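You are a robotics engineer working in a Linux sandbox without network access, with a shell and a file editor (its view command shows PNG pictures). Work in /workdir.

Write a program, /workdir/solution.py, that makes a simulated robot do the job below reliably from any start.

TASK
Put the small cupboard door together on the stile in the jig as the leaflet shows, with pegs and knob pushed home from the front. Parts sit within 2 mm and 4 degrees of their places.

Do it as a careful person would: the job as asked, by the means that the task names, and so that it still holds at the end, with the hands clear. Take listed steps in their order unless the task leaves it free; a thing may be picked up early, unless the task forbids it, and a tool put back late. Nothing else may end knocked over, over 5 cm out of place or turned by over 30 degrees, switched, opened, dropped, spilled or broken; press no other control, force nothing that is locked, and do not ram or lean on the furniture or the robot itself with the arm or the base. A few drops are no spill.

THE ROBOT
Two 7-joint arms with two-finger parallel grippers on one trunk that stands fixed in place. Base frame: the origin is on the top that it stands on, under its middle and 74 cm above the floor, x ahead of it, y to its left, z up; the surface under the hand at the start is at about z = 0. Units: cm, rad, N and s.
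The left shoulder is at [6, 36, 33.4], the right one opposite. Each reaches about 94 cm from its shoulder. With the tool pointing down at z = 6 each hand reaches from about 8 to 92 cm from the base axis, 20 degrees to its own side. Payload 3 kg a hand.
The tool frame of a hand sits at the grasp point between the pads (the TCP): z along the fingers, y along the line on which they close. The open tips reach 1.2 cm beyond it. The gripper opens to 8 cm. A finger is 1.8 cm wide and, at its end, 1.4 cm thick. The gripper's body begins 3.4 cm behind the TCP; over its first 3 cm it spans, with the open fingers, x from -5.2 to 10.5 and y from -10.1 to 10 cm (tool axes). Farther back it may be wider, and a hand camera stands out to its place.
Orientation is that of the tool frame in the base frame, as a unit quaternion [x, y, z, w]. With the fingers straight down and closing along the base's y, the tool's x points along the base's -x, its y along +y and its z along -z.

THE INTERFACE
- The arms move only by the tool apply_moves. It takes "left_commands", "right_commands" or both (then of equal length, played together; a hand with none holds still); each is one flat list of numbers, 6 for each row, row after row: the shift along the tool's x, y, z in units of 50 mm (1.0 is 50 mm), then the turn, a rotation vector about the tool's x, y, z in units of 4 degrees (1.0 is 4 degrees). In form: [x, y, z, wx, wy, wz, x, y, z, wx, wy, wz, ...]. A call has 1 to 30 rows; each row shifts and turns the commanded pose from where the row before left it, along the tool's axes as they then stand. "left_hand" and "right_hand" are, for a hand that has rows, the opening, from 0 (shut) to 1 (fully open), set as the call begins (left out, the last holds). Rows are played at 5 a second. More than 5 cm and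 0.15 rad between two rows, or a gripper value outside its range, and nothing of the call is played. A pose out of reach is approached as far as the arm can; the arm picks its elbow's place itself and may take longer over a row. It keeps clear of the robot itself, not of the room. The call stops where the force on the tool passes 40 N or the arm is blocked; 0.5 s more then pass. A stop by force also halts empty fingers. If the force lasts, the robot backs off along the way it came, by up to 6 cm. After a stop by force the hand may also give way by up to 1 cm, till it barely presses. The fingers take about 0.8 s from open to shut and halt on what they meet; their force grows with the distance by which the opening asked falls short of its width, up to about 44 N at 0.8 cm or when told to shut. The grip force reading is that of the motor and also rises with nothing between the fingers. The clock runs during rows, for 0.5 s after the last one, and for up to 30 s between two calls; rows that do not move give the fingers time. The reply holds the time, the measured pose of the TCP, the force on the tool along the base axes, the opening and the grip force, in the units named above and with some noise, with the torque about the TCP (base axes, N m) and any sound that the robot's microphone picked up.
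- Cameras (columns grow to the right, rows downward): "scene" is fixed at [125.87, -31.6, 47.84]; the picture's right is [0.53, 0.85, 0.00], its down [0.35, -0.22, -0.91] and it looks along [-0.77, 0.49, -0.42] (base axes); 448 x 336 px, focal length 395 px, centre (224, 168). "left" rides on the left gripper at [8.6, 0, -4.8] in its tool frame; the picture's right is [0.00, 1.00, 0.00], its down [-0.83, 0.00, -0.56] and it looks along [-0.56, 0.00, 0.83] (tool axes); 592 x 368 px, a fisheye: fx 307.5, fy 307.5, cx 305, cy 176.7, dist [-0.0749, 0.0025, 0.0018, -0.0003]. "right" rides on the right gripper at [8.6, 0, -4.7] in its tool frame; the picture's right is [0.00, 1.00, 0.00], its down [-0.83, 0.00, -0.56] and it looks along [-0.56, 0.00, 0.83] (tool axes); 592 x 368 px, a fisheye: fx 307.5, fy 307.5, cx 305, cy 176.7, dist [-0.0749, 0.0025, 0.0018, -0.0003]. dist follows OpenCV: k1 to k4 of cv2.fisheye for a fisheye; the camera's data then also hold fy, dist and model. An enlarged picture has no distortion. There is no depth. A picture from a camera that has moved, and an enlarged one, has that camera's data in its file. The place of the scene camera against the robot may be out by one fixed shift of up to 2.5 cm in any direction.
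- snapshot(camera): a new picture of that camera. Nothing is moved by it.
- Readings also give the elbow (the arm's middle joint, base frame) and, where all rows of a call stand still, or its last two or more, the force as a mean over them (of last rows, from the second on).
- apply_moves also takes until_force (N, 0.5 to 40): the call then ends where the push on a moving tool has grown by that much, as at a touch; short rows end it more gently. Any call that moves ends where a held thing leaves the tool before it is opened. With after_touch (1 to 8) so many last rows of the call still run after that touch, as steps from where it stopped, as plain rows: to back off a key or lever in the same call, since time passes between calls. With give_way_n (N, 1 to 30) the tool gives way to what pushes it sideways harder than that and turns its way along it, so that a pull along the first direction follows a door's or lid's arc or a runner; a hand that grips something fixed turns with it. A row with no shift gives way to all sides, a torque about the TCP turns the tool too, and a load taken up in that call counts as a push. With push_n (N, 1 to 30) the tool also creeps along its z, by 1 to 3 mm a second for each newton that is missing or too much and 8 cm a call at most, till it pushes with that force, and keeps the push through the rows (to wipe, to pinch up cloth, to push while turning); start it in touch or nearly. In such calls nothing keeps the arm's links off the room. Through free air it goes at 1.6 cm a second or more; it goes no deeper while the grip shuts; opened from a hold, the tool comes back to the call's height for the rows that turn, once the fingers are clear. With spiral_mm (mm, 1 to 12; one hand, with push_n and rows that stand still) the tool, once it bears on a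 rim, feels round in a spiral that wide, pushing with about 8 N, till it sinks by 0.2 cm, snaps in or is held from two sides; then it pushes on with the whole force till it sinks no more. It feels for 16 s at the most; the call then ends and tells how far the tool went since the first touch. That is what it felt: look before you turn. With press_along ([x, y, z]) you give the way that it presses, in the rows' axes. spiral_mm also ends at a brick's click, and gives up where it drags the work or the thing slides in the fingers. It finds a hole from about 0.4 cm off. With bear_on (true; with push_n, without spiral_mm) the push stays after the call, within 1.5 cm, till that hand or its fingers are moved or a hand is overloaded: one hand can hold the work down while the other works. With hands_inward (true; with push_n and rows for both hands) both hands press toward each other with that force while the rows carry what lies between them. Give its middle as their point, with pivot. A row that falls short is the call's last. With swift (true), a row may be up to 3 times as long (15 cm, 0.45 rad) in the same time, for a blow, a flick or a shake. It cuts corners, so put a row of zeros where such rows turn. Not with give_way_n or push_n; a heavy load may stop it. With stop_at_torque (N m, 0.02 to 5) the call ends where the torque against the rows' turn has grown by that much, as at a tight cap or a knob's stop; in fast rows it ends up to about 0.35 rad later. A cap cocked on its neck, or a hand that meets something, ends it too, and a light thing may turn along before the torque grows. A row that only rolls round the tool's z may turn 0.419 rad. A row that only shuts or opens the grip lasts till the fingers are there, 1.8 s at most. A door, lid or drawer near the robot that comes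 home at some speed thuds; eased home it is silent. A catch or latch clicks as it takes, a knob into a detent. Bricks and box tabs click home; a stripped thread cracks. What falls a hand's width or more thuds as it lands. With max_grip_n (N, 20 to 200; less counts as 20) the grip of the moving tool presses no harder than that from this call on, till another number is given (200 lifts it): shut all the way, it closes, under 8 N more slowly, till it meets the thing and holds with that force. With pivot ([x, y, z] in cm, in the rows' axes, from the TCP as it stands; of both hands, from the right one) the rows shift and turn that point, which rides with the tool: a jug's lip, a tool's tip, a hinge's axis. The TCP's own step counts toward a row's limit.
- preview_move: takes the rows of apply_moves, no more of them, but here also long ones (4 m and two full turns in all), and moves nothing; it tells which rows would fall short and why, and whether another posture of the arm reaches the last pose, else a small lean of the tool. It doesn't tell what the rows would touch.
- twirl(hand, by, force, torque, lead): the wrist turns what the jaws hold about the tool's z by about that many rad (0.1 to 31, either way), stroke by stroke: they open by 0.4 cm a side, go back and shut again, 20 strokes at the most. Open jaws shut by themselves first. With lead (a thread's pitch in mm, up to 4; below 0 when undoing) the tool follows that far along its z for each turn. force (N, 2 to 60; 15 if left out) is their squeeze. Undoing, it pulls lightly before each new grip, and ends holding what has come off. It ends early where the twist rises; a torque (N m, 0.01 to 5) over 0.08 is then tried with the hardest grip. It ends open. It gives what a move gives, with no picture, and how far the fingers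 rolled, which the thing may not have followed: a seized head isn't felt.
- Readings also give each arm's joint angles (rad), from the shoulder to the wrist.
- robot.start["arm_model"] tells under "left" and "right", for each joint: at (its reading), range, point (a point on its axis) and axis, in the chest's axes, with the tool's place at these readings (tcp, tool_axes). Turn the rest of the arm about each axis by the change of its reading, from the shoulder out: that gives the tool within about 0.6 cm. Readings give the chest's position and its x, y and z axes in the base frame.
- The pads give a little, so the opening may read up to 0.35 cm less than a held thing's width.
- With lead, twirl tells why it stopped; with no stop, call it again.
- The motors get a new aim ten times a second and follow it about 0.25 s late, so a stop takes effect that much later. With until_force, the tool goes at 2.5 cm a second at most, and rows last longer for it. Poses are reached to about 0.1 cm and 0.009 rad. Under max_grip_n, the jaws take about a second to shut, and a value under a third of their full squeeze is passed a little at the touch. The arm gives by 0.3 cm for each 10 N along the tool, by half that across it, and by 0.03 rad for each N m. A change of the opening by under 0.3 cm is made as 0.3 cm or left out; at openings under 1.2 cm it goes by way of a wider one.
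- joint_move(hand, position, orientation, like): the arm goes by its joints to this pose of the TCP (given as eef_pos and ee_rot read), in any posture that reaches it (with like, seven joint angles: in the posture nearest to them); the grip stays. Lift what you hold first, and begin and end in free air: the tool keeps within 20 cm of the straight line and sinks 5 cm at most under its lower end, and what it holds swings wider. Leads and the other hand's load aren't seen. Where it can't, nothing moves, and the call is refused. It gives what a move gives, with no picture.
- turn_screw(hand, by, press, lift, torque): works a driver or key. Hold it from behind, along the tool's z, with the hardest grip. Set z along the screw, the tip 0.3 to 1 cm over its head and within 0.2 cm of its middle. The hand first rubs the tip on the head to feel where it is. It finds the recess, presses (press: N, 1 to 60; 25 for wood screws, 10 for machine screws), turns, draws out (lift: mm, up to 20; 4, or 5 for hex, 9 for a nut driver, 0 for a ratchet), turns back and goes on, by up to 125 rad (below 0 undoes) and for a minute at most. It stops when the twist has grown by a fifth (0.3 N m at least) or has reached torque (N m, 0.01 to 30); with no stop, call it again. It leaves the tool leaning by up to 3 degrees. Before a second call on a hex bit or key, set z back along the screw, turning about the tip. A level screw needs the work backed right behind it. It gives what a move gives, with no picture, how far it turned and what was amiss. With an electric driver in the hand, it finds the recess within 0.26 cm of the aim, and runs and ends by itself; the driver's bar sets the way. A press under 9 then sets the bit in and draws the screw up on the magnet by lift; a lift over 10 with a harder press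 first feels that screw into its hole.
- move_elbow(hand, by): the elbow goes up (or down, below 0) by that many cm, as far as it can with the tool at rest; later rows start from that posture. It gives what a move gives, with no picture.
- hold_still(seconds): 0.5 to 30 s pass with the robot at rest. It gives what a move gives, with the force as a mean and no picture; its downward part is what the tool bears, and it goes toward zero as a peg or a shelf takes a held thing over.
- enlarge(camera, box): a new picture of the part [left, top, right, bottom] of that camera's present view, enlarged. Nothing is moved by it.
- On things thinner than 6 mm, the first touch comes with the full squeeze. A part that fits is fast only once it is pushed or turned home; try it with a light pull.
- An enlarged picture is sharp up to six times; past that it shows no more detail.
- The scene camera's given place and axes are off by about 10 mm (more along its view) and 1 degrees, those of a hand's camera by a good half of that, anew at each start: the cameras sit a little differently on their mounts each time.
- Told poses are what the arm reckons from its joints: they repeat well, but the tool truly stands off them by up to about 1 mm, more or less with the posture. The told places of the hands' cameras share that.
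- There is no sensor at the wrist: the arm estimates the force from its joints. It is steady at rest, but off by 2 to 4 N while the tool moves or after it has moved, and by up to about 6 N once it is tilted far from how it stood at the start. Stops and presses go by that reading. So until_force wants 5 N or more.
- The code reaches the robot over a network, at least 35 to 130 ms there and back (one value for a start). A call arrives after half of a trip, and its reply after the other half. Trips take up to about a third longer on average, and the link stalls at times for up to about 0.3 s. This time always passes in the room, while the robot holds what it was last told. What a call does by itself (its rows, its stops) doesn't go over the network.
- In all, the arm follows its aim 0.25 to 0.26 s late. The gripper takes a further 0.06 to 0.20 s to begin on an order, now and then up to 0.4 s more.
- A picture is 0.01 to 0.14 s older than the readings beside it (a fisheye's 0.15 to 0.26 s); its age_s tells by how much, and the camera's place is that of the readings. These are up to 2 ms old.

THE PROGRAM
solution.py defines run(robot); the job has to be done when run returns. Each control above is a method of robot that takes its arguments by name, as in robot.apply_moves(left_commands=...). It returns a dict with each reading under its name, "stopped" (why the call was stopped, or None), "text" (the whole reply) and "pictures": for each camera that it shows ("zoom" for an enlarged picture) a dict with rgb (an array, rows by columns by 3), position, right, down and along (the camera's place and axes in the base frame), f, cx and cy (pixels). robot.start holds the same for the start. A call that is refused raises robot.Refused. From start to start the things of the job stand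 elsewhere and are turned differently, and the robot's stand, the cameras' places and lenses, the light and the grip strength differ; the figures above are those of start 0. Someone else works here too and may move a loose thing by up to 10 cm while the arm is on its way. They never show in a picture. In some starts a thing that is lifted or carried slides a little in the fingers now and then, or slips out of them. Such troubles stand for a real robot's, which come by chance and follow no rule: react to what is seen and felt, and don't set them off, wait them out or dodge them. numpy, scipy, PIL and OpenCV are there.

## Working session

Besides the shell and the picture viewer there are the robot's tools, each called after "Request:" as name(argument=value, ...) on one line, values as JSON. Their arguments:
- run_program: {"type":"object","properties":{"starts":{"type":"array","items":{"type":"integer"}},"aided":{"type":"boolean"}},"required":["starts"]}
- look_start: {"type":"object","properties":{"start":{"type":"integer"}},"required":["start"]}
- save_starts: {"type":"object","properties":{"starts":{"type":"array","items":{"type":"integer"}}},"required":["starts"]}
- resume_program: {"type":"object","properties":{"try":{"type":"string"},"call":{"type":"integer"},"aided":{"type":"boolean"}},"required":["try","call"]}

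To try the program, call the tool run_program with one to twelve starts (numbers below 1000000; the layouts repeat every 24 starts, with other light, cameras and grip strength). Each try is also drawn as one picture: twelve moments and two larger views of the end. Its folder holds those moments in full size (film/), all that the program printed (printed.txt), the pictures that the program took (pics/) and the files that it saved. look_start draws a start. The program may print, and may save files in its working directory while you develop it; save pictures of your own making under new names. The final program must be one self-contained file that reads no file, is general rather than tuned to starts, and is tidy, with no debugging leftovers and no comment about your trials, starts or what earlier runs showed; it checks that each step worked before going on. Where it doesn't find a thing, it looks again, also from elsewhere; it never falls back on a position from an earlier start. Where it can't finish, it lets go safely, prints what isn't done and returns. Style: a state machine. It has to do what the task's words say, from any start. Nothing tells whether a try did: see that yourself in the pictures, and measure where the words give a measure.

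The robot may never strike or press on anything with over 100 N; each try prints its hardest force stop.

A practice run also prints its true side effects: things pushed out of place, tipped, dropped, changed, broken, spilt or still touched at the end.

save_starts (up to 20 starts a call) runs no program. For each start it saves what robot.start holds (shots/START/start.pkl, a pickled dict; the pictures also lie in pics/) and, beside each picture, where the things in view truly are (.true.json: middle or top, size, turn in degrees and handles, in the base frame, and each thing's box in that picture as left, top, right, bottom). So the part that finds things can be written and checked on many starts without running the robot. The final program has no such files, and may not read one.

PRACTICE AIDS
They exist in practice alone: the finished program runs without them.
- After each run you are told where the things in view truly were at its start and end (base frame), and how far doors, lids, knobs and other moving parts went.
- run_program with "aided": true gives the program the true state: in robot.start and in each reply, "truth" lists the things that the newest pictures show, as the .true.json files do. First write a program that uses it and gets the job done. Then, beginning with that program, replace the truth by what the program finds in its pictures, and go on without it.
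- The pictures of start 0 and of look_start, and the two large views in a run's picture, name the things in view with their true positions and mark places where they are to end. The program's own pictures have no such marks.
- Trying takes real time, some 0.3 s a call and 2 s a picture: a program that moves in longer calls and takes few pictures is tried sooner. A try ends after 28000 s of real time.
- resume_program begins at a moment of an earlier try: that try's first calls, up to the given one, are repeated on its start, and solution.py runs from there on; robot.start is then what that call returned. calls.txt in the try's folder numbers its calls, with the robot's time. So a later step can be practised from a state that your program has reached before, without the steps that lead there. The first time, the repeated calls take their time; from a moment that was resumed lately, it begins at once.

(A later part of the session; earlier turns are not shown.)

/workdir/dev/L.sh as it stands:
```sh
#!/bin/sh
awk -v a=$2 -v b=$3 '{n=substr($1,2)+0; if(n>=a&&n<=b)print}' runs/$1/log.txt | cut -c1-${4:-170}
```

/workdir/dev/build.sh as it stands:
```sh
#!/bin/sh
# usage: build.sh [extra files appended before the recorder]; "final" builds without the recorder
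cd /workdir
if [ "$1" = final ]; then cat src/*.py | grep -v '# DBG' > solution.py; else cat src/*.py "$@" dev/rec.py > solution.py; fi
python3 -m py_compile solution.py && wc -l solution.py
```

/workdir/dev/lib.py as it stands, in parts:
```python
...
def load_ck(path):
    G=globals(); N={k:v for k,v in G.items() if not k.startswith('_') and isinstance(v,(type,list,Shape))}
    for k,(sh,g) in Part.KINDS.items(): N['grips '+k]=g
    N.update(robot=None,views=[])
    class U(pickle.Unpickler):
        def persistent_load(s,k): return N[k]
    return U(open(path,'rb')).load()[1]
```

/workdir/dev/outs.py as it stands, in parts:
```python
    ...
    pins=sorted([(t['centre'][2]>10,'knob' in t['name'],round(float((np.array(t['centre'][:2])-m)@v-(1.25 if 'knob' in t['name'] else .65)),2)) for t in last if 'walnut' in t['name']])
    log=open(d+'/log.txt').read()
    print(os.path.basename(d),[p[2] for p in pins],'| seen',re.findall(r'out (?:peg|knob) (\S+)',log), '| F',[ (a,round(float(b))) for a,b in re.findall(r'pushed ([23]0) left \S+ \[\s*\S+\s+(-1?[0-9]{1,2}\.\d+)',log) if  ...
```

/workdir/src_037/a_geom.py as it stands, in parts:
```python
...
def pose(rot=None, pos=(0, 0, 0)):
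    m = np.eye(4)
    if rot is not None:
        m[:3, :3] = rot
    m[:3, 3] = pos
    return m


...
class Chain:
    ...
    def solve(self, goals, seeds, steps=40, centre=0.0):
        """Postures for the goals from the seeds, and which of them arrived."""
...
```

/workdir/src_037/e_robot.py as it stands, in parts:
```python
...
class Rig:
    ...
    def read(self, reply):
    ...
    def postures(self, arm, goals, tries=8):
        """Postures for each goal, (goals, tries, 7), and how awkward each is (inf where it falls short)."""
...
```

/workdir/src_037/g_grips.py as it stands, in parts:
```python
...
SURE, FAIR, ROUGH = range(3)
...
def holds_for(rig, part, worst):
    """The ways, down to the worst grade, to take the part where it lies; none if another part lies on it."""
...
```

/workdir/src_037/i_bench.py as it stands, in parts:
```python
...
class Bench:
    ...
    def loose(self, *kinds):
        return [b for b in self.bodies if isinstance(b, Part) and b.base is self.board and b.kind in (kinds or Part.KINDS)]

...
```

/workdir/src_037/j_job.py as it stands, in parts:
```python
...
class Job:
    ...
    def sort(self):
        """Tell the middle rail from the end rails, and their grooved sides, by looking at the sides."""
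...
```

```bash
cd /workdir; export OMP_NUM_THREADS=1; cat > dev/t70.py <<'EOF'
exec(open('/workdir/dev/lib.py').read())
def checkpoint(j): pass
job=load_ck('runs/038_start96/ck/0186.pkl'); b=job.bench; rig=job.rig
rail=b.loose('rail')[0]
print(rail.pose, rail.place)
for worst in (SURE,FAIR):
    holds=holds_for(rig,rail,worst); print(len(holds))
    picks=rail.pose@np.array([h.tool for h in holds])
    for arm in rig.arms:
        q,ok=arm.chain.solve(picks,np.tile(rig.postures(arm,picks[:1])[0][0,0],(len(picks),1)),60)
        qq,c=rig.postures(arm,picks)
        print(arm.name,'ok',ok.sum(),'finite',np.isfinite(c).any(axis=1).sum(), 'elbow',np.sort(q[ok][:,3])[::-1][:8])
print(rig.right.chain.low,rig.right.chain.high,rig.right.chain.points)
EOF
python3 dev/t70.py
```

```text
[[ 0.276  0.915 -0.293 86.437]
 [ 0.281  0.215  0.935 -6.406]
 [ 0.919 -0.341 -0.197  2.764]
 [ 0.     0.     0.     1.   ]] [[  0.001  -0.496   0.868 -32.678]
 [ -0.395  -0.798  -0.455 -18.049]
 [  0.919  -0.343  -0.197   2.703]
 [  0.      0.      0.      1.   ]]
130
left ok 0 finite 0 elbow []
right ok 0 finite 0 elbow []
280
left ok 0 finite 0 elbow []
right ok 0 finite 0 elbow []
[-2.862 -1.728 -2.862  0.105 -2.862 -0.576 -3.648] [2.862 1.728 2.862 3.037 2.862 3.124 2.077] [[  6.003 -36.001  33.39 ]
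 [  6.003 -36.001  33.39 ]
 [ 13.394 -31.473  63.78 ]
 [ 19.805 -26.804  61.53 ]
 [ 51.659  -3.87   60.   ]
 [ 51.659  -3.87   60.   ]
 [ 58.77    1.308  49.3  ]]
```

```bash
cd /workdir; dev/build.sh
```

```text
2883 solution.py
```

Request:
run_program(starts=[1008,1009,1010,1011,1012,1013,1014,1015,1016,1017,1018,1019], aided=true)

```text
start 1008: the program ran to its end; ended at 926 s after 598 calls; force stops 0; side effects: none; picture: runs/039_start1008/film.png
truly, at the start (base frame, cm): knob stile middle [58.3, 11.7, 3.0], turned 135.0 degrees; end rail middle [83.5, -5.2, 2.4], turned -178.0 degrees; middle rail middle [78.7, -0.8, 8.3], turned -57.0 degrees; end rail middle [49.4, -10.2, 2.4], turned -151.0 degrees; cherry door panel middle [30.1, 18.7, 6.5], turned 135.0 degrees; cherry door panel middle [24.8, 13.4, 6.5], turned 135.0 degrees; walnut peg middle [45.4, 24.8, 3.2], turned 135.0 degrees; walnut peg middle [42.2, 28.0, 3.2], turned 135.0 degrees; walnut peg middle [39.0, 31.2, 3.2], turned 135.0 degrees; walnut peg middle [35.8, 34.4, 3.2], turned 135.0 degrees; walnut door knob middle [36.2, 24.9, 3.2], turned 135.0 degrees; hinge stile middle [47.0, 0.3, 6.0], turned 135.0 degrees; door board middle [50.6, 3.9, 3.6], turned 135.0 degrees
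truly, at the end (base frame, cm): knob stile middle [47.1, 0.3, 18.2], turned 135.0 degrees; end rail middle [40.0, 7.4, 12.1], turned -45.0 degrees; middle rail middle [47.1, 0.3, 12.1], turned -45.0 degrees; end rail middle [54.1, -6.8, 12.1], turned 135.0 degrees; cherry door panel middle [43.6, 3.8, 12.1], turned 135.0 degrees; cherry door panel middle [50.6, -3.3, 12.1], turned 135.0 degrees; walnut peg middle [54.6, -6.3, 6.3], turned 136.0 degrees; walnut peg middle [54.6, -6.3, 17.9], turned 138.0 degrees; walnut peg middle [40.5, 7.9, 17.9], turned 136.0 degrees; walnut peg middle [40.5, 7.8, 6.3], turned 136.0 degrees; walnut door knob middle [48.0, 1.2, 17.8], turned 136.0 degrees
The door is together.
real 1666 cpu 252

start 1009: the program ran to its end; ended at 1241 s after 740 calls; force stops 0; side effects: none; picture: runs/039_start1009/film.png
truly, at the start (base frame, cm): knob stile middle [54.8, 8.1, 3.0], turned 135.0 degrees; end rail middle [50.6, -21.1, 2.4], turned -52.0 degrees; middle rail middle [55.6, -27.2, 2.4], turned -109.0 degrees; end rail middle [74.3, -14.1, 2.4], turned -46.0 degrees; cherry door panel middle [26.5, 15.2, 6.5], turned 135.0 degrees; cherry door panel middle [21.2, 9.9, 6.5], turned 135.0 degrees; walnut peg middle [41.8, 21.3, 3.2], turned 135.0 degrees; walnut peg middle [38.6, 24.5, 3.2], turned 135.0 degrees; walnut peg middle [35.5, 27.7, 3.2], turned 135.0 degrees; walnut peg middle [32.3, 30.9, 3.2], turned 135.0 degrees; walnut door knob middle [32.7, 21.4, 3.2], turned 135.0 degrees; hinge stile middle [43.5, -3.2, 6.0], turned 135.0 degrees; door board middle [47.0, 0.4, 3.6], turned 135.0 degrees; cupboard door leaflet middle [23.2, -26.5, 13.3], turned 130.0 degrees
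truly, at the end (base frame, cm): knob stile middle [43.5, -3.2, 18.2], turned 135.0 degrees; end rail middle [36.4, 3.8, 12.1], turned -45.0 degrees; middle rail middle [43.5, -3.2, 12.1], turned -45.0 degrees; end rail middle [50.5, -10.3, 12.1], turned 135.0 degrees; cherry door panel middle [47.1, -6.8, 12.1], turned 135.0 degrees; cherry door panel middle [39.9, 0.4, 12.1], turned 135.0 degrees; walnut peg middle [36.9, 4.3, 6.3], turned 136.0 degrees; walnut peg middle [51.1, -9.8, 6.3], turned 136.0 degrees; walnut peg middle [51.1, -9.8, 17.9], turned 134.0 degrees; walnut peg middle [36.9, 4.3, 17.9], turned 138.0 degrees; walnut door knob middle [44.4, -2.4, 17.8], turned 136.0 degrees
The door is together.
real 2105 cpu 336

start 1010: the program ran to its end; ended at 834 s after 555 calls; force stops 0; side effects: none; picture: runs/039_start1010/film.png
truly, at the start (base frame, cm): knob stile middle [61.9, 29.3, 3.0], turned 135.0 degrees; end rail middle [61.2, 2.6, 2.4], turned 135.0 degrees; middle rail middle [76.4, 7.7, 2.4], turned -134.0 degrees; end rail middle [63.5, 12.4, 2.4], turned 62.0 degrees; cherry door panel middle [33.6, 36.4, 6.5], turned 135.0 degrees; cherry door panel middle [28.3, 31.1, 6.5], turned 135.0 degrees; walnut peg middle [48.9, 42.5, 3.2], turned 135.0 degrees; walnut peg middle [45.7, 45.7, 3.2], turned 135.0 degrees; walnut peg middle [42.5, 48.9, 3.2], turned 135.0 degrees; walnut peg middle [39.4, 52.1, 3.2], turned 135.0 degrees; walnut door knob middle [39.8, 42.6, 3.2], turned 135.0 degrees; hinge stile middle [50.6, 18.0, 6.0], turned 135.0 degrees; cupboard door leaflet middle [27.4, 5.0, 13.3], turned 132.0 degrees; door board middle [54.1, 21.6, 3.6], turned 135.0 degrees
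truly, at the end (base frame, cm): knob stile middle [50.6, 17.9, 18.2], turned 135.0 degrees; end rail middle [57.6, 10.9, 12.1], turned 135.0 degrees; middle rail middle [50.6, 17.9, 12.1], turned 135.0 degrees; end rail middle [43.5, 25.0, 12.1], turned -45.0 degrees; cherry door panel middle [54.1, 14.4, 12.1], turned 135.0 degrees; cherry door panel middle [47.0, 21.5, 12.1], turned 135.0 degrees; walnut peg middle [44.0, 25.6, 6.3], turned 136.0 degrees; walnut peg middle [58.2, 11.3, 17.9], turned 136.0 degrees; walnut peg middle [58.1, 11.4, 6.3], turned 138.0 degrees; walnut peg middle [44.0, 25.5, 17.9], turned 136.0 degrees; walnut door knob middle [51.5, 18.8, 17.9], turned 136.0 degrees; folded orange t-shirt middle [44.4, -51.8, 3.1], turned -44.0 degrees
The door is together.
real 1479 cpu 187

start 1011: the program ran to its end; ended at 955 s after 620 calls; force stops 0; side effects: none; picture: runs/039_start1011/film.png
truly, at the start (base frame, cm): knob stile middle [54.8, 15.2, 3.0], turned 135.0 degrees; end rail middle [41.2, -6.3, 2.4], turned -133.0 degrees; middle rail middle [64.3, -13.6, 8.3], turned 11.0 degrees; end rail middle [70.0, -12.0, 2.4], turned -35.0 degrees; cherry door panel middle [26.5, 22.3, 6.5], turned 135.0 degrees; cherry door panel middle [21.2, 17.0, 6.5], turned 135.0 degrees; walnut peg middle [41.8, 28.4, 3.2], turned 135.0 degrees; walnut peg middle [38.6, 31.6, 3.2], turned 135.0 degrees; walnut peg middle [35.5, 34.8, 3.2], turned 135.0 degrees; walnut peg middle [32.3, 37.9, 3.2], turned 135.0 degrees; walnut door knob middle [32.7, 28.5, 3.2], turned 135.0 degrees; hinge stile middle [43.5, 3.9, 6.0], turned 135.0 degrees; door board middle [47.0, 7.4, 3.6], turned 135.0 degrees
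truly, at the end (base frame, cm): knob stile middle [43.5, 3.9, 18.2], turned 135.0 degrees; end rail middle [36.4, 10.9, 12.1], turned -45.0 degrees; middle rail middle [43.5, 3.9, 12.1], turned -45.0 degrees; end rail middle [50.6, -3.2, 12.1], turned 135.0 degrees; cherry door panel middle [47.1, 0.3, 12.1], turned 135.0 degrees; cherry door panel middle [40.0, 7.4, 12.1], turned -45.0 degrees; walnut peg middle [51.0, -2.7, 17.9], turned 136.0 degrees; walnut peg middle [36.9, 11.5, 6.3], turned 134.0 degrees; walnut peg middle [51.1, -2.7, 6.3], turned 134.0 degrees; walnut peg middle [36.9, 11.4, 17.9], turned 132.0 degrees; walnut door knob middle [44.4, 4.8, 17.8], turned 134.0 degrees
The door is together.
real 1668 cpu 237

start 1012: the program ran to its end; ended at 907 s after 601 calls; force stops 0; side effects: none; picture: runs/039_start1012/film.png
truly, at the start (base frame, cm): knob stile middle [61.9, 29.3, 3.0], turned 135.0 degrees; end rail middle [74.3, 24.9, 2.4], turned -174.0 degrees; middle rail middle [48.7, 10.3, 4.4], turned -120.0 degrees; end rail middle [49.4, 8.8, 2.4], turned 55.0 degrees; cherry door panel middle [33.6, 36.4, 6.5], turned 135.0 degrees; cherry door panel middle [28.3, 31.1, 6.5], turned 135.0 degrees; walnut peg middle [48.9, 42.5, 3.2], turned 135.0 degrees; walnut peg middle [45.7, 45.7, 3.2], turned 135.0 degrees; walnut peg middle [42.5, 48.9, 3.2], turned 135.0 degrees; walnut peg middle [39.4, 52.1, 3.2], turned 135.0 degrees; walnut door knob middle [39.8, 42.6, 3.2], turned 135.0 degrees; hinge stile middle [50.6, 18.0, 6.0], turned 135.0 degrees; cupboard door leaflet middle [25.7, 3.0, 13.3], turned 144.0 degrees; door board middle [54.1, 21.6, 3.6], turned 135.0 degrees
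truly, at the end (base frame, cm): knob stile middle [50.5, 18.0, 18.2], turned 135.0 degrees; end rail middle [57.6, 11.0, 12.1], turned 135.0 degrees; middle rail middle [50.5, 18.0, 12.1], turned -45.0 degrees; end rail middle [43.4, 25.1, 12.1], turned -45.0 degrees; cherry door panel middle [47.0, 21.6, 12.1], turned 135.0 degrees; cherry door panel middle [54.0, 14.5, 12.1], turned 135.0 degrees; walnut peg middle [58.1, 11.5, 6.3], turned 135.0 degrees; walnut peg middle [58.2, 11.5, 17.9], turned 136.0 degrees; walnut peg middle [43.9, 25.6, 6.3], turned 136.0 degrees; walnut peg middle [44.0, 25.6, 17.9], turned 136.0 degrees; walnut door knob middle [51.4, 18.9, 17.9], turned 136.0 degrees; folded orange t-shirt middle [44.4, -51.8, 3.1], turned -44.0 degrees
The door is together.
real 1566 cpu 223

start 1013: the program ran to its end; ended at 970 s after 602 calls; force stops 0; side effects: none; picture: runs/039_start1013/film.png
truly, at the start (base frame, cm): knob stile middle [54.8, 8.1, 3.0], turned 135.0 degrees; end rail middle [40.2, -10.5, 2.4], turned 8.0 degrees; middle rail middle [64.7, -16.0, 5.0], turned -36.0 degrees; end rail middle [47.1, -20.7, 2.4], turned -153.0 degrees; cherry door panel middle [26.5, 15.2, 6.5], turned 135.0 degrees; cherry door panel middle [21.2, 9.9, 6.5], turned 135.0 degrees; walnut peg middle [41.8, 21.3, 3.2], turned 135.0 degrees; walnut peg middle [38.6, 24.5, 3.2], turned 135.0 degrees; walnut peg middle [35.5, 27.7, 3.2], turned 135.0 degrees; walnut peg middle [32.3, 30.9, 3.2], turned 135.0 degrees; walnut door knob middle [32.7, 21.4, 3.2], turned 135.0 degrees; hinge stile middle [43.5, -3.2, 6.0], turned 135.0 degrees; door board middle [47.0, 0.3, 3.6], turned 135.0 degrees; cupboard door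 leaflet middle [29.3, -30.1, 13.3], turned 129.0 degrees
truly, at the end (base frame, cm): knob stile middle [43.6, -3.2, 18.2], turned 135.0 degrees; end rail middle [36.5, 3.9, 12.1], turned -45.0 degrees; middle rail middle [43.5, -3.2, 12.1], turned 135.0 degrees; end rail middle [50.6, -10.3, 12.1], turned 135.0 degrees; cherry door panel middle [47.1, -6.7, 12.1], turned 135.0 degrees; cherry door panel middle [40.0, 0.3, 12.1], turned -45.0 degrees; walnut peg middle [51.1, -9.8, 6.3], turned 136.0 degrees; walnut peg middle [37.0, 4.4, 6.3], turned 136.0 degrees; walnut peg middle [51.1, -9.8, 17.9], turned 134.0 degrees; walnut peg middle [37.0, 4.3, 17.9], turned 135.0 degrees; walnut door knob middle [44.5, -2.3, 17.8], turned 136.0 degrees; cupboard door leaflet middle [29.3, -30.1, 13.3], turned 129.0 degrees
The door is together.
real 1668 cpu 218

start 1014: the program ran to its end; ended at 1121 s after 711 calls; force stops 0; side effects: none; picture: runs/039_start1014/film.png
truly, at the start (base frame, cm): knob stile middle [54.8, 15.2, 3.0], turned 135.0 degrees; end rail middle [58.1, -4.7, 2.4], turned 1.0 degrees; middle rail middle [78.8, -9.8, 2.4], turned 9.0 degrees; end rail middle [64.9, -1.6, 2.4], turned 36.0 degrees; cherry door panel middle [26.5, 22.3, 6.5], turned 135.0 degrees; cherry door panel middle [21.2, 17.0, 6.5], turned 135.0 degrees; walnut peg middle [41.8, 28.4, 3.2], turned 135.0 degrees; walnut peg middle [38.6, 31.6, 3.2], turned 135.0 degrees; walnut peg middle [35.5, 34.8, 3.2], turned 135.0 degrees; walnut peg middle [32.3, 37.9, 3.2], turned 135.0 degrees; walnut door knob middle [32.7, 28.5, 3.2], turned 135.0 degrees; hinge stile middle [43.5, 3.9, 6.0], turned 135.0 degrees; door board middle [47.0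, 7.4, 3.6], turned 135.0 degrees; cupboard door leaflet middle [24.4, -20.9, 13.3], turned 122.0 degrees
truly, at the end (base frame, cm): knob stile middle [43.5, 3.9, 18.2], turned 135.0 degrees; end rail middle [36.4, 11.0, 12.1], turned -45.0 degrees; middle rail middle [43.5, 3.9, 12.1], turned -45.0 degrees; end rail middle [50.5, -3.2, 12.1], turned 135.0 degrees; cherry door panel middle [47.0, 0.4, 12.1], turned 135.0 degrees; cherry door panel middle [39.9, 7.5, 12.1], turned 135.0 degrees; walnut peg middle [51.0, -2.7, 6.3], turned 136.0 degrees; walnut peg middle [36.9, 11.5, 6.3], turned 136.0 degrees; walnut peg middle [51.1, -2.7, 17.9], turned 136.0 degrees; walnut peg middle [36.9, 11.5, 17.9], turned 138.0 degrees; walnut door knob middle [44.4, 4.8, 17.8], turned 136.0 degrees
The door is together.
real 1851 cpu 255

start 1015: the program ran to its end; ended at 933 s after 589 calls; force stops 0; side effects: none; picture: runs/039_start1015/film.png
truly, at the start (base frame, cm): knob stile middle [54.8, 8.1, 3.0], turned 135.0 degrees; end rail middle [67.9, -12.5, 8.3], turned 15.0 degrees; middle rail middle [70.4, -18.3, 2.4], turned 140.0 degrees; end rail middle [63.2, -6.1, 2.4], turned 49.0 degrees; cherry door panel middle [26.5, 15.2, 6.5], turned 135.0 degrees; cherry door panel middle [21.2, 9.9, 6.5], turned 135.0 degrees; walnut peg middle [41.8, 21.3, 3.2], turned 135.0 degrees; walnut peg middle [38.6, 24.5, 3.2], turned 135.0 degrees; walnut peg middle [35.5, 27.7, 3.2], turned 135.0 degrees; walnut peg middle [32.3, 30.9, 3.2], turned 135.0 degrees; walnut door knob middle [32.7, 21.4, 3.2], turned 135.0 degrees; hinge stile middle [43.5, -3.2, 6.0], turned 135.0 degrees; door board middle [47.0, 0.3, 3.6], turned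 135.0 degrees; cupboard door leaflet middle [27.3, -22.1, 13.3], turned 134.0 degrees
truly, at the end (base frame, cm): knob stile middle [43.5, -3.2, 18.2], turned 135.0 degrees; end rail middle [50.6, -10.3, 12.1], turned 135.0 degrees; middle rail middle [43.5, -3.2, 12.1], turned 135.0 degrees; end rail middle [36.4, 3.9, 12.1], turned -45.0 degrees; cherry door panel middle [47.1, -6.7, 12.1], turned 135.0 degrees; cherry door panel middle [40.0, 0.4, 12.1], turned -45.0 degrees; walnut peg middle [51.1, -9.8, 6.3], turned 136.0 degrees; walnut peg middle [36.9, 4.4, 6.3], turned 136.0 degrees; walnut peg middle [51.1, -9.8, 17.9], turned 136.0 degrees; walnut peg middle [37.0, 4.4, 17.9], turned 138.0 degrees; walnut door knob middle [44.5, -2.3, 17.8], turned 136.0 degrees
The door is together.
real 1650 cpu 211

start 1016: the program ran to its end; ended at 866 s after 583 calls; force stops 0; side effects: none; picture: runs/039_start1016/film.png
truly, at the start (base frame, cm): knob stile middle [51.3, 4.6, 3.0], turned 135.0 degrees; end rail middle [59.0, -24.4, 2.4], turned -140.0 degrees; middle rail middle [41.0, -19.0, 2.4], turned 17.0 degrees; end rail middle [70.9, -10.6, 2.4], turned -118.0 degrees; cherry door panel middle [23.0, 11.7, 6.5], turned 135.0 degrees; cherry door panel middle [17.7, 6.4, 6.5], turned 135.0 degrees; walnut peg middle [38.3, 17.8, 3.2], turned 135.0 degrees; walnut peg middle [35.1, 21.0, 3.2], turned 135.0 degrees; walnut peg middle [31.9, 24.1, 3.2], turned 135.0 degrees; walnut peg middle [28.7, 27.3, 3.2], turned 135.0 degrees; walnut door knob middle [29.2, 17.9, 3.2], turned 135.0 degrees; hinge stile middle [40.0, -6.7, 6.0], turned 135.0 degrees; door board middle [43.5, -3.2, 3.6], turned 135.0 degrees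; cupboard door leaflet middle [20.2, -21.9, 13.3], turned 136.0 degrees
truly, at the end (base frame, cm): knob stile middle [40.0, -6.7, 18.2], turned 135.0 degrees; end rail middle [32.9, 0.3, 12.1], turned -45.0 degrees; middle rail middle [40.0, -6.7, 12.1], turned -45.0 degrees; end rail middle [47.1, -13.8, 12.1], turned 135.0 degrees; cherry door panel middle [43.6, -10.3, 12.1], turned 135.0 degrees; cherry door panel middle [36.5, -3.2, 12.1], turned 135.0 degrees; walnut peg middle [47.6, -13.3, 6.3], turned 136.0 degrees; walnut peg middle [33.4, 0.9, 6.3], turned 136.0 degrees; walnut peg middle [47.6, -13.3, 17.9], turned 137.0 degrees; walnut peg middle [33.4, 0.8, 17.9], turned 136.0 degrees; walnut door knob middle [40.9, -5.8, 17.8], turned 135.0 degrees
The door is together.
real 1523 cpu 204

start 1017: the program ran to its end; ended at 941 s after 611 calls; force stops 0; side effects: none; picture: runs/039_start1017/film.png
truly, at the start (base frame, cm): knob stile middle [54.8, 8.1, 3.0], turned 135.0 degrees; end rail middle [49.9, -23.5, 2.4], turned 9.0 degrees; middle rail middle [40.9, -11.7, 2.4], turned 43.0 degrees; end rail middle [72.0, -21.2, 2.4], turned -75.0 degrees; cherry door panel middle [26.5, 15.2, 6.5], turned 135.0 degrees; cherry door panel middle [21.2, 9.9, 6.5], turned 135.0 degrees; walnut peg middle [41.8, 21.3, 3.2], turned 135.0 degrees; walnut peg middle [38.6, 24.5, 3.2], turned 135.0 degrees; walnut peg middle [35.5, 27.7, 3.2], turned 135.0 degrees; walnut peg middle [32.3, 30.9, 3.2], turned 135.0 degrees; walnut door knob middle [32.7, 21.4, 3.2], turned 135.0 degrees; hinge stile middle [43.5, -3.2, 6.0], turned 135.0 degrees; door board middle [47.0, 0.3, 3.6], turned 135.0 degrees
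truly, at the end (base frame, cm): knob stile middle [43.5, -3.2, 18.2], turned 135.0 degrees; end rail middle [50.6, -10.3, 12.1], turned 135.0 degrees; middle rail middle [43.5, -3.2, 12.1], turned -45.0 degrees; end rail middle [36.4, 3.9, 12.1], turned -45.0 degrees; cherry door panel middle [47.1, -6.8, 12.1], turned 135.0 degrees; cherry door panel middle [40.0, 0.3, 12.1], turned 135.0 degrees; walnut peg middle [36.9, 4.4, 6.3], turned 136.0 degrees; walnut peg middle [51.1, -9.8, 6.3], turned 136.0 degrees; walnut peg middle [51.0, -9.8, 17.9], turned 136.0 degrees; walnut peg middle [36.9, 4.4, 17.9], turned 136.0 degrees; walnut door knob middle [44.4, -2.3, 17.8], turned 136.0 degrees; cupboard door leaflet middle [26.9, -29.9, 13.3], turned 137.0 degrees
The door is together.
real 1632 cpu 243

start 1018: the program ran to its end; ended at 854 s after 578 calls; force stops 0; side effects: none; picture: runs/039_start1018/film.png
truly, at the start (base frame, cm): knob stile middle [54.8, 8.1, 3.0], turned 135.0 degrees; end rail middle [74.2, -16.8, 2.4], turned -66.0 degrees; middle rail middle [60.4, -6.9, 2.4], turned 65.0 degrees; end rail middle [81.2, -10.3, 2.4], turned -121.0 degrees; cherry door panel middle [26.5, 15.2, 6.5], turned 135.0 degrees; cherry door panel middle [21.2, 9.9, 6.5], turned 135.0 degrees; walnut peg middle [41.8, 21.3, 3.2], turned 135.0 degrees; walnut peg middle [38.6, 24.5, 3.2], turned 135.0 degrees; walnut peg middle [35.5, 27.7, 3.2], turned 135.0 degrees; walnut peg middle [32.3, 30.9, 3.2], turned 135.0 degrees; walnut door knob middle [32.7, 21.4, 3.2], turned 135.0 degrees; hinge stile middle [43.5, -3.2, 6.0], turned 135.0 degrees; door board middle [47.0, 0.3, 3.6], turned 135.0 degrees
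truly, at the end (base frame, cm): knob stile middle [43.5, -3.1, 18.2], turned 135.0 degrees; end rail middle [36.4, 3.9, 12.1], turned -45.0 degrees; middle rail middle [43.5, -3.1, 12.1], turned -45.0 degrees; end rail middle [50.6, -10.2, 12.1], turned 135.0 degrees; cherry door panel middle [47.0, -6.7, 12.1], turned 135.0 degrees; cherry door panel middle [39.9, 0.4, 12.1], turned 135.0 degrees; walnut peg middle [51.0, -9.7, 6.3], turned 136.0 degrees; walnut peg middle [36.9, 4.4, 6.3], turned 136.0 degrees; walnut peg middle [51.1, -9.7, 17.9], turned 136.0 degrees; walnut peg middle [37.0, 4.5, 17.9], turned 138.0 degrees; walnut door knob middle [44.4, -2.2, 17.8], turned 136.0 degrees
The door is together.
real 1527 cpu 205

start 1019: the program ran to its end; ended at 909 s after 587 calls; force stops 0; side effects: none; picture: runs/039_start1019/film.png
truly, at the start (base frame, cm): knob stile middle [61.9, 29.3, 3.0], turned 135.0 degrees; end rail middle [47.7, 12.2, 2.4], turned -125.0 degrees; middle rail middle [74.5, 9.9, 8.3], turned 167.0 degrees; end rail middle [68.4, 16.9, 2.4], turned 55.0 degrees; cherry door panel middle [33.6, 36.4, 6.5], turned 135.0 degrees; cherry door panel middle [28.3, 31.1, 6.5], turned 135.0 degrees; walnut peg middle [48.9, 42.5, 3.2], turned 135.0 degrees; walnut peg middle [45.7, 45.7, 3.2], turned 135.0 degrees; walnut peg middle [42.5, 48.9, 3.2], turned 135.0 degrees; walnut peg middle [39.4, 52.1, 3.2], turned 135.0 degrees; walnut door knob middle [39.8, 42.6, 3.2], turned 135.0 degrees; hinge stile middle [50.6, 18.0, 6.0], turned 135.0 degrees; door board middle [54.1, 21.6, 3.6], turned 135.0 degrees; cupboard door leaflet middle [26.7, 1.9, 13.3], turned 129.0 degrees
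truly, at the end (base frame, cm): knob stile middle [50.6, 18.0, 18.2], turned 135.0 degrees; end rail middle [57.6, 10.9, 12.1], turned 135.0 degrees; middle rail middle [50.6, 18.0, 12.1], turned 135.0 degrees; end rail middle [43.5, 25.1, 12.1], turned -45.0 degrees; cherry door panel middle [54.1, 14.5, 12.1], turned -45.0 degrees; cherry door panel middle [47.0, 21.6, 12.1], turned 135.0 degrees; walnut peg middle [58.1, 11.5, 17.9], turned 138.0 degrees; walnut peg middle [44.0, 25.6, 17.9], turned 138.0 degrees; walnut peg middle [58.2, 11.4, 6.3], turned 136.0 degrees; walnut peg middle [44.0, 25.6, 6.3], turned 136.0 degrees; walnut door knob middle [51.5, 19.0, 17.8], turned 138.0 degrees; folded orange t-shirt middle [44.4, -51.8, 3.1], turned -44.0 degrees
The door is together.
real 1589 cpu 225
```

```bash
cd /workdir; grep -H "!!!\|stopped\|sound" runs/039_*/log.txt | sed 's/runs\/039_start//; s/\/log.txt//' | cut -c1-190; cat dev/outs.py | head -30
```

```text
1009:[535 t819] !!! trouble in INSERT the knob does not go in
1009:[546 t848] !!! trouble in INSERT the door is not where it was
1009:[582 t915] !!! trouble in SURVEY the board does not show clearly
1009:[632 t1041] !!! trouble in INSERT the door is not where it was
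1011:[201 t353] !!! trouble in INSERT the rail does not go in
1013:[104 t196] !!! trouble in INSERT the rail does not go in
1014:[169 t284] !!! trouble in TAKE the hand met something on its way to the rail
1014:[334 t526] !!! trouble in INSERT the stile does not go in
1014:[353 t570] !!! trouble in INSERT the stile does not go in
1014:[373 t614] !!! trouble in INSERT the stile does not go in
1014:[393 t659] !!! trouble in INSERT the stile does not go in
1015:[98 t192] !!! trouble in INSERT the rail does not go in
1017:[122 t232] !!! trouble in INSERT the rail does not go in
1018:[80 t149] !!! trouble in INSERT the rail does not go in
1018:[98 t173]    [apply_moves stopped] stopped in row 3 (right hand): it sank and bears again, or is held from two sides; th
1018:[98 t173] spiral stopped in row 3 (right hand): it sank and bears again, or is held from two sides; the commanded pose is now the measured one
import sys,pickle,glob,numpy as np,re,os
for d in sys.argv[1:]:
    if 'together' not in open(d+'/printed.txt').read(): continue
    f=open(d+'/rec.pkl','rb'); last=None
    while True:
        try: n,kw,r=pickle.load(f)
        except EOFError: break
        if not isinstance(r,str) and r.get('truth') and sum('peg' in t['name'] for t in r['truth'])==4 and sum('rail' in t['name'] for t in r['truth'])==3: last=r['truth']
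    if not last: continue
    P=np.array([t['centre'][:2] for t in last if re.search('rail|panel|stile',t['name'])]); m=P.mean(0)
    v=np.linalg.svd(P-m)[2][1]; v*=np.sign(v[0])
    pins=sorted([(t['centre'][2]>10,'knob' in t['name'],round(float((np.array(t['centre'][:2])-m)@v-(1.25 if 'knob' in t['name'] else .65)),2)) for t in last if 'walnut' in t['name']])
    log=open(d+'/log.txt').read()
    print(os.path.basename(d),[p[2] for p in pins],'| seen',re.findall(r'out (?:peg|knob) (\S+)',log), '| F',[ (a,round(float(b))) for a,b in re.findall(r'pushed ([23]0) left \S+ \[\s*\S+\s+(-1?[0-9]{1,2}\.\d+)',log) if abs(float(b))>6])
```

```bash
cd /workdir; python3 dev/outs.py runs/039_*; dev/L.sh 039_start1009 515 680 | cut -c1-200
```

```text
039_start1008 [-0.03, 0.05, 0.04, 0.05, 0.05] | seen ['stile', '0.004', '0.006', '0.025', '0.029', '0.056'] | F []
039_start1009 [0.01, 0.08, 0.01, 0.08, -0.02] | seen ['stile', '0.009', '0.006', '0.011', '0.036', '0.032'] | F []
039_start1010 [0.06, 0.13, 0.06, 0.06, 0.02] | seen ['stile', '0.008', '0.011', '0.015', '0.007', '0.007'] | F []
039_start1011 [0.04, 0.1, -0.03, 0.03, 0.03] | seen ['stile', '0.032', '0.005', '0.012', '0.001', '0.034'] | F []
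039_start1012 [0.05, 0.09, 0.12, 0.16, -0.0] | seen ['stile', '0.009', '0.015', '0.008', '-0.0', '0.013'] | F []
039_start1013 [0.04, 0.08, 0.01, 0.04, 0.06] | seen ['stile', '0.026', '0.022', '0.022', '0.003', '0.04'] | F []
039_start1014 [0.03, 0.04, 0.04, 0.1, 0.03] | seen ['stile', '0.039', '0.017', '0.028', '0.014', '0.036'] | F []
039_start1015 [0.03, 0.03, 0.03, 0.1, 0.07] | seen ['stile', '0.02', '0.021', '0.013', '0.038', '0.041'] | F []
039_start1016 [0.04, 0.1, 0.03, 0.04, 0.03] | seen ['stile', '0.012', '0.009', '0.006', '0.0', '0.037'] | F []
039_start1017 [0.06, 0.06, -0.01, 0.06, 0.02] | seen ['stile', '0.001', '-0.004', '0.007', '-0.003', '0.019'] | F []
039_start1018 [-0.01, 0.05, 0.06, 0.19, 0.06] | seen ['stile', '0.008', '0.021', '0.014', '0.012', '0.06'] | F []
039_start1019 [0.04, 0.1, 0.04, 0.1, 0.11] | seen ['stile', '0.006', '0.02', '0.011', '0.004', '0.029'] | F []
[516 t796] shut 2.07 2.2 [-0.1 -0.5 -0.6] 27.0
[523 t811] helper [24.67  -0.002  2.137]
[526 t811]   align 0.92 0.88>0.88 [-0.03  -0.097 -0.019] helper 0.95>0.95 [-0.017 -0.057  0.044]
[526 t811] seek knob 0.66 0.66 0.67 0.67 [-0.021  0.034 -0.099 -0.01   0.037  0.02 ]
[526 t811] measure knob 0.68 door 0.92 hand [ 0.004  0.038 -0.123 -0.009  0.04   0.024] 0
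[530 t815] measure knob 0.67 door 0.91 hand [-0.003  0.042 -0.113 -0.009  0.037  0.026] 3
[532 t819] pushed 7 left 0.846 [-1.053  0.786 -1.701] [ 0.015 -0.    -0.026]
[535 t819]   align 0.81 0.77>0.77 [-0.005  0.15  -0.016] helper 0.35>0.65 [-0.035  0.144 -0.057]
[535 t819] seek knob 0.58 0.68 0.72 0.67 [ 0.045 -0.015 -0.048  0.015 -0.038 -0.006]
[535 t819] measure knob 0.74 door 0.83 hand [-0.031  0.014 -0.115  0.006  0.001  0.017] 0
[535 t819] entered 1.42 0.04 0.062
[535 t819] !!! trouble in INSERT the knob does not go in
[535 t819] --- RECOVER
[540 t833] track 0.82 0.85 [ 0.003 -0.056 -0.001]
[541 t834] no way to an eye
[543 t848] helper [ 42.331 -11.361   3.731]
[546 t848]   align 0.3 0.30>0.44 [ 0.055 -0.172 -0.164] helper 0.11>0.11 [0.041 0.009 0.01 ]
[546 t848] seek knob 0.44 0.49 0.49 0.51 [0.208 0.017 0.262 0.007 0.006 0.008]
[546 t848] measure knob 0.48 door 0.3 hand [ 0.405  0.052  0.045 -0.001  0.052  0.043] 0
[546 t848] !!! trouble in INSERT the door is not where it was
[546 t848] --- RECOVER
[549 t858] --- SURVEY
[582 t915] scene 0.71 0.38 0.39 0.34 0.34 0.39 0.28 0.35 0.7 0.35 0.33 0.5 0.32 0.48 0.36 0.43 0.7 0.3 0.53 0.3 0.34 0.32 0.31 0.31 0.36 0.31 0.25 0.42 0.31 0.51 0.31 0.4
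[582 t915] [-0.328 -0.034  1.348 -0.    -0.    -0.001] [ 1.152  0.058 -0.375 -0.001 -0.022  0.006] [-2.371 -2.709  1.658 -0.042  0.044 -0.043] 0.02 0.1 0.09 0.06 0.16 0.1
[582 t915] board board:0.53/2000 hinge:0.68/944 rail:0.55/437 rail:0.57/622 rail:0.58/457 panel:0.97/32 panel:0.95/60 stile:0.43/1528
[582 t915] !!! trouble in SURVEY the board does not show clearly
[582 t915] --- RECOVER
[583 t941] --- SURVEY
[613 t990] scene 0.61 0.41 0.39 0.4 0.32 0.45 0.33 0.34 0.71 0.34 0.28 0.49 0.32 0.45 0.32 0.34 0.71 0.35 0.72 0.28 0.46 0.3 0.32 0.34 0.69 0.28 0.25 0.37 0.3 0.43 0.3 0.
[613 t990] [-0.063 -0.536  1.654 -0.01  -0.004 -0.002] [-0.058  0.259  0.371  0.004  0.001  0.003] [ 0.038  1.048  1.237 -0.005  0.018  0.002] 0.05 0.06 0.09 0.08 0.1 0.0
[613 t990] board board:0.81/2000 hinge:0.68/964 rail:0.63/465 rail:0.64/646 rail:0.69/419 panel:0.94/64 panel:0.96/55 stile:0.80/1385
[614 t990] track 0.84 0.84 [ 0.  0. -0.]
[620 t1031] helper [23.788 -6.163  2.5  ]
[623 t1031]   align 0.82 0.58>0.85 [ 0.054 -0.57  -0.108] helper 0.19>0.48 [-0.06  -0.324 -0.16 ]
[623 t1031] seek knob 0.36 0.6 0.59 0.6 [-0.308 -0.018 -0.247  0.008  0.044 -0.021]
[623 t1031] measure knob 0.64 door 0.79 hand [ 0.107  0.015 -0.232  0.008  0.101  0.013] 0
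[627 t1036] seek knob 0.62 0.59 0.6 0.56 [ 0.011 -0.008  0.059  0.    -0.041  0.005]
[627 t1036] measure knob 0.61 door 0.8 hand [ 0.045  0.008 -0.106  0.007  0.054  0.018] 3
[629 t1041] pushed 7 left 0.8 [-1.843 -0.434 -1.867] [-0.024  0.     0.006]
[632 t1041]   align 0.49 0.69>0.69 [ 0.067  0.272 -0.062] helper 0.13>0.34 [-0.166  0.165  0.255]
[632 t1041] seek knob 0.52 0.5 0.52 0.52 [-0.383  0.008  0.164  0.031 -0.007 -0.008]
[632 t1041] measure knob 0.59 door 0.49 hand [-0.323  0.02   0.053  0.039  0.044  0.01 ] 0
[632 t1041] !!! trouble in INSERT the door is not where it was
[632 t1041] --- RECOVER
[636 t1054] --- SURVEY
[669 t1109] scene 0.74 0.74 0.35 0.41 0.32 0.54 0.36 0.34 0.75 0.24 0.38 0.51 0.27 0.34 0.3 0.45 0.7 0.31 0.46 0.29 0.38 0.3 0.38 0.37 0.32 0.32 0.36 0.29 0.33 0.35 0.28 
[669 t1109] [-0.043 -0.442  1.79  -0.006 -0.004 -0.004] [-0.077  0.382  0.56   0.006  0.    -0.001] [ 0.087  0.883  1.559 -0.008  0.018 -0.002] 0.01 0.03 0.04 0.05 0.03 0
[669 t1109] board board:0.87/2000 hinge:0.72/1055 rail:0.74/340 rail:0.75/543 rail:0.80/414 panel:1.00/32 panel:0.97/31 stile:0.88/1414
[670 t1109] track 0.8 0.8 [0. 0. 0.]
[670 t1109] --- LAY_DOWN
[677 t1143]   align 0.81 0.93>0.93 [ 0.019 -0.045  0.03 ] 
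[677 t1143] seek knob 0.81 0.8 0.81 0.79 [ 0.092 -0.003 -0.088 -0.001  0.033 -0.006]
[677 t1143] measure knob 0.84 door 0.82 hand [-0.233  0.018 -0.015  0.038  0.068  0.002] 0
```

```bash
cd /workdir; dev/L.sh 039_start1014 300 440 | cut -c1-200
```

```text
[303 t484]   align 0.91 0.92>0.92 [ 0.068  0.04  -0.011] 
[303 t484] seek stile 0.08 0.59 0.64 0.58 [ 2.027 -0.338  0.2    0.065 -0.097  0.03 ]
[304 t484] track 0.86 0.91 [ 0.006 -0.007  0.   ]
[304 t484] ===== knob stile left 0.3 True x [ 1. -0.  0.] z [ 0.    -0.003 -1.   ] at [ 0.     5.031 18.629]
[309 t489]   align 0.9 0.97>0.97 [ 0.017  0.029 -0.014] 
[309 t489] seek stile 0.65 0.69 0.7 0.73 [ 1.616 -1.627 -0.126 -0.022  0.039  0.002]
[310 t489] track 0.88 0.91 [ 0.005 -0.009  0.   ]
[310 t489] ===== knob stile left 0.3 True x [ 1. -0.  0.] z [ 0.    -0.003 -1.   ] at [ 0.     5.031 18.629]
[315 t494]   align 0.93 0.93>0.93 [0.027 0.039 0.019] 
[315 t494] seek stile 0.8 0.8 0.8 0.8 [ 0.397 -0.405  0.077 -0.01  -0.015 -0.   ]
[318 t500] shut 1.98 2.0 [ 1.2 -1.2  1.7] 45.1
[325 t515] helper [-14.211  24.671   2.592]
[328 t515]   align 0.84 0.79>0.79 [ 0.093 -0.004  0.002] helper 0.83>0.83 [ 0.004  0.044 -0.035]
[328 t515] seek stile 0.73 0.73 0.73 0.69 [-0.241  0.007  0.173 -0.001  0.02  -0.003]
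[328 t515] measure stile 0.74 door 0.84 hand [-0.331  0.003  0.162  0.007  0.019 -0.003] 0
[332 t522] measure stile 0.74 door 0.86 hand [-0.362 -0.002  0.162  0.006  0.021 -0.003] 3
[334 t526] pushed 10 left 2.337 [-0.564  0.279  1.002] [-0.014  0.018 -0.   ]
[334 t526] !!! trouble in INSERT the stile does not go in
[334 t526] --- RECOVER
[339 t533] track 0.88 0.91 [ 0.002 -0.005  0.   ]
[342 t541] helper [-14.22   24.692   2.625]
[345 t541]   align 0.84 0.75>0.77 [0.094 0.007 0.028] helper 0.86>0.86 [-0.003  0.039 -0.025]
[345 t541] seek stile 0.74 0.75 0.74 0.78 [-0.27   0.006 -0.03  -0.007 -0.     0.001]
[345 t541] measure stile 0.77 door 0.85 hand [-0.651  0.001  0.121  0.005  0.021 -0.003] 0
[349 t547] measure stile 0.74 door 0.87 hand [-0.682 -0.004  0.148  0.006  0.021 -0.002] 3
[351 t551] pushed 10 left 2.337 [-0.283 -0.706 -0.502] [-0.019  0.03   0.   ]
[352 t568] spiral chest axes: [[1.0, 0.0, 0.0001], [0.0, 1.0, 0.0], [-0.0001, 0.0, 1.0]]
[353 t570] pushed 10 left 2.396 [0.503 0.057 4.099] [ 0.13  -0.118  0.   ]
[353 t570] !!! trouble in INSERT the stile does not go in
[353 t570] --- RECOVER
[355 t572] aim? left [ 0.162 -0.011  0.1   -0.     0.005 -0.018]
[358 t576] track 0.88 0.91 [ 0.002 -0.01  -0.   ]
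[359 t578] aim? left [ 0.189 -0.     0.132 -0.002  0.003 -0.015]
[362 t585] helper [-14.224  24.667   2.661]
[365 t585]   align 0.85 0.74>0.75 [ 0.114 -0.032  0.01 ] helper 0.84>0.85 [-0.042  0.04   0.039]
[365 t585] seek stile 0.77 0.77 0.76 0.77 [0.042 0.019 0.029 0.    0.001 0.   ]
[365 t585] measure stile 0.77 door 0.84 hand [-0.648  0.017  0.168  0.007  0.022 -0.002] 0
[369 t591] seek stile 0.74 0.74 0.75 0.75 [-0.641 -0.027  0.031 -0.014 -0.002 -0.   ]
[369 t591] measure stile 0.74 door 0.86 hand [-1.342 -0.012  0.198 -0.003  0.02  -0.002] 3
[371 t596] pushed 10 left 2.342 [ 0.778 -0.496  0.198] [-0.055  0.009  0.   ]
[372 t613] spiral chest axes: [[1.0, 0.0, 0.0001], [0.0, 1.0, 0.0], [-0.0001, 0.0, 1.0]]
[373 t614] pushed 10 left 2.372 [0.922 0.768 2.702] [ 0.03  -0.132  0.   ]
[373 t614] !!! trouble in INSERT the stile does not go in
[373 t614] --- RECOVER
[375 t617] aim? left [ 0.18   0.016  0.045  0.    -0.     0.009]
[378 t622] track 0.87 0.91 [ 0.    -0.014 -0.   ]
[379 t623] aim? left [0.101 0.097 0.093 0.003 0.002 0.008]
[382 t630] helper [-7.272 26.996  6.092]
[385 t630]   align 0.84 0.76>0.76 [ 0.111 -0.056 -0.012] helper 0.87>0.87 [ 0.023 -0.035 -0.009]
[385 t630] seek stile 0.69 0.7 0.71 0.7 [-0.901  0.002  0.017  0.009  0.003 -0.002]
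[385 t630] measure stile 0.71 door 0.84 hand [-2.243 -0.004  0.203  0.003  0.021 -0.004] 0
[389 t636] seek stile 0.74 0.73 0.74 0.71 [ 0.165 -0.032 -0.001 -0.007 -0.001 -0.001]
[389 t636] measure stile 0.72 door 0.85 hand [-1.934 -0.037  0.203 -0.004  0.021 -0.005] 3
[391 t641] pushed 10 left 2.389 [-0.209 -0.784  1.698] [-0.056  0.058  0.   ]
[392 t658] spiral chest axes: [[1.0, 0.0, 0.0001], [0.0, 1.0, 0.0], [-0.0001, 0.0, 1.0]]
[393 t659] pushed 10 left 2.399 [0.075 0.206 1.601] [0.078 0.121 0.   ]
[393 t659] !!! trouble in INSERT the stile does not go in
[393 t659] --- RECOVER
[395 t662] aim? left [ 0.189  0.035  0.028  0.008 -0.003  0.013]
[398 t666] track 0.87 0.91 [-0.001 -0.011 -0.   ]
[398 t666] --- LAY_DOWN
[403 t671]   align 0.91 0.91>0.91 [ 0.002  0.013 -0.046] 
[403 t671] seek stile 0.78 0.79 0.91 [-2.646  0.089  0.076 -0.009  0.006 -0.001]
[403 t671] measure stile 0.87 door 0.92 hand [-4.779  0.036  0.251 -0.005  0.023 -0.005] 0
[409 t678]   align 0.87 0.85>0.89 [ 0.034  0.058 -0.057] 
[409 t678] seek stile 0.99 [ 0.018 -0.004  0.114  0.007 -0.001  0.002]
[410 t678] track 0.86 0.91 [-0.    -0.012 -0.   ]
[410 t678] ===== knob stile left 0.2 True x [ 1. -0.  0.] z [ 0.    -0.003 -1.   ] at [ 0.     5.031 18.629]
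[415 t683]   align 0.89 0.92>0.92 [ 0.037  0.046 -0.028] 
[415 t683] seek stile 0.99 [-0.005 -0.015 -0.003  0.005 -0.005  0.001]
[418 t689] shut 1.98 2.0 [0.4 0.  2.1] 44.6
[425 t702] helper [-13.982  24.282   6.067]
[428 t702]   align 0.88 0.79>0.79 [ 0.073 -0.035  0.005] helper 0.91>0.91 [-0.023  0.021  0.009]
[428 t702] seek stile 0.9 [ 0.09  -0.003  0.056  0.003 -0.004 -0.001]
[428 t702] measure stile 0.88 door 0.88 hand [ 0.081  0.002  0.038  0.004 -0.005 -0.002] 0
[432 t707] measure stile 0.88 door 0.89 hand [ 0.075 -0.003  0.07   0.    -0.001 -0.001] 3
[434 t713] pushed 10 left -0.011 [0.638 1.767 0.501] [-0.024  0.066  0.   ]
[437 t713]   align 0.93 0.97>0.97 [ 0.01  -0.06   0.016] helper 0.90>0.90 [-0.03   0.036  0.032]
[437 t713] seek stile 0.81 0.81 0.82 0.81 [-0.058  0.048 -0.031 -0.014 -0.001 -0.004]
[437 t713] measure stile 0.9 door 0.93 hand [ 0.032  0.029  0.036 -0.007 -0.002 -0.003] 0
[437 t713] entered -0.01 0.02 0.009
[440 t719] track 0.87 0.91 [ 0.005 -0.009  0.   ]
```

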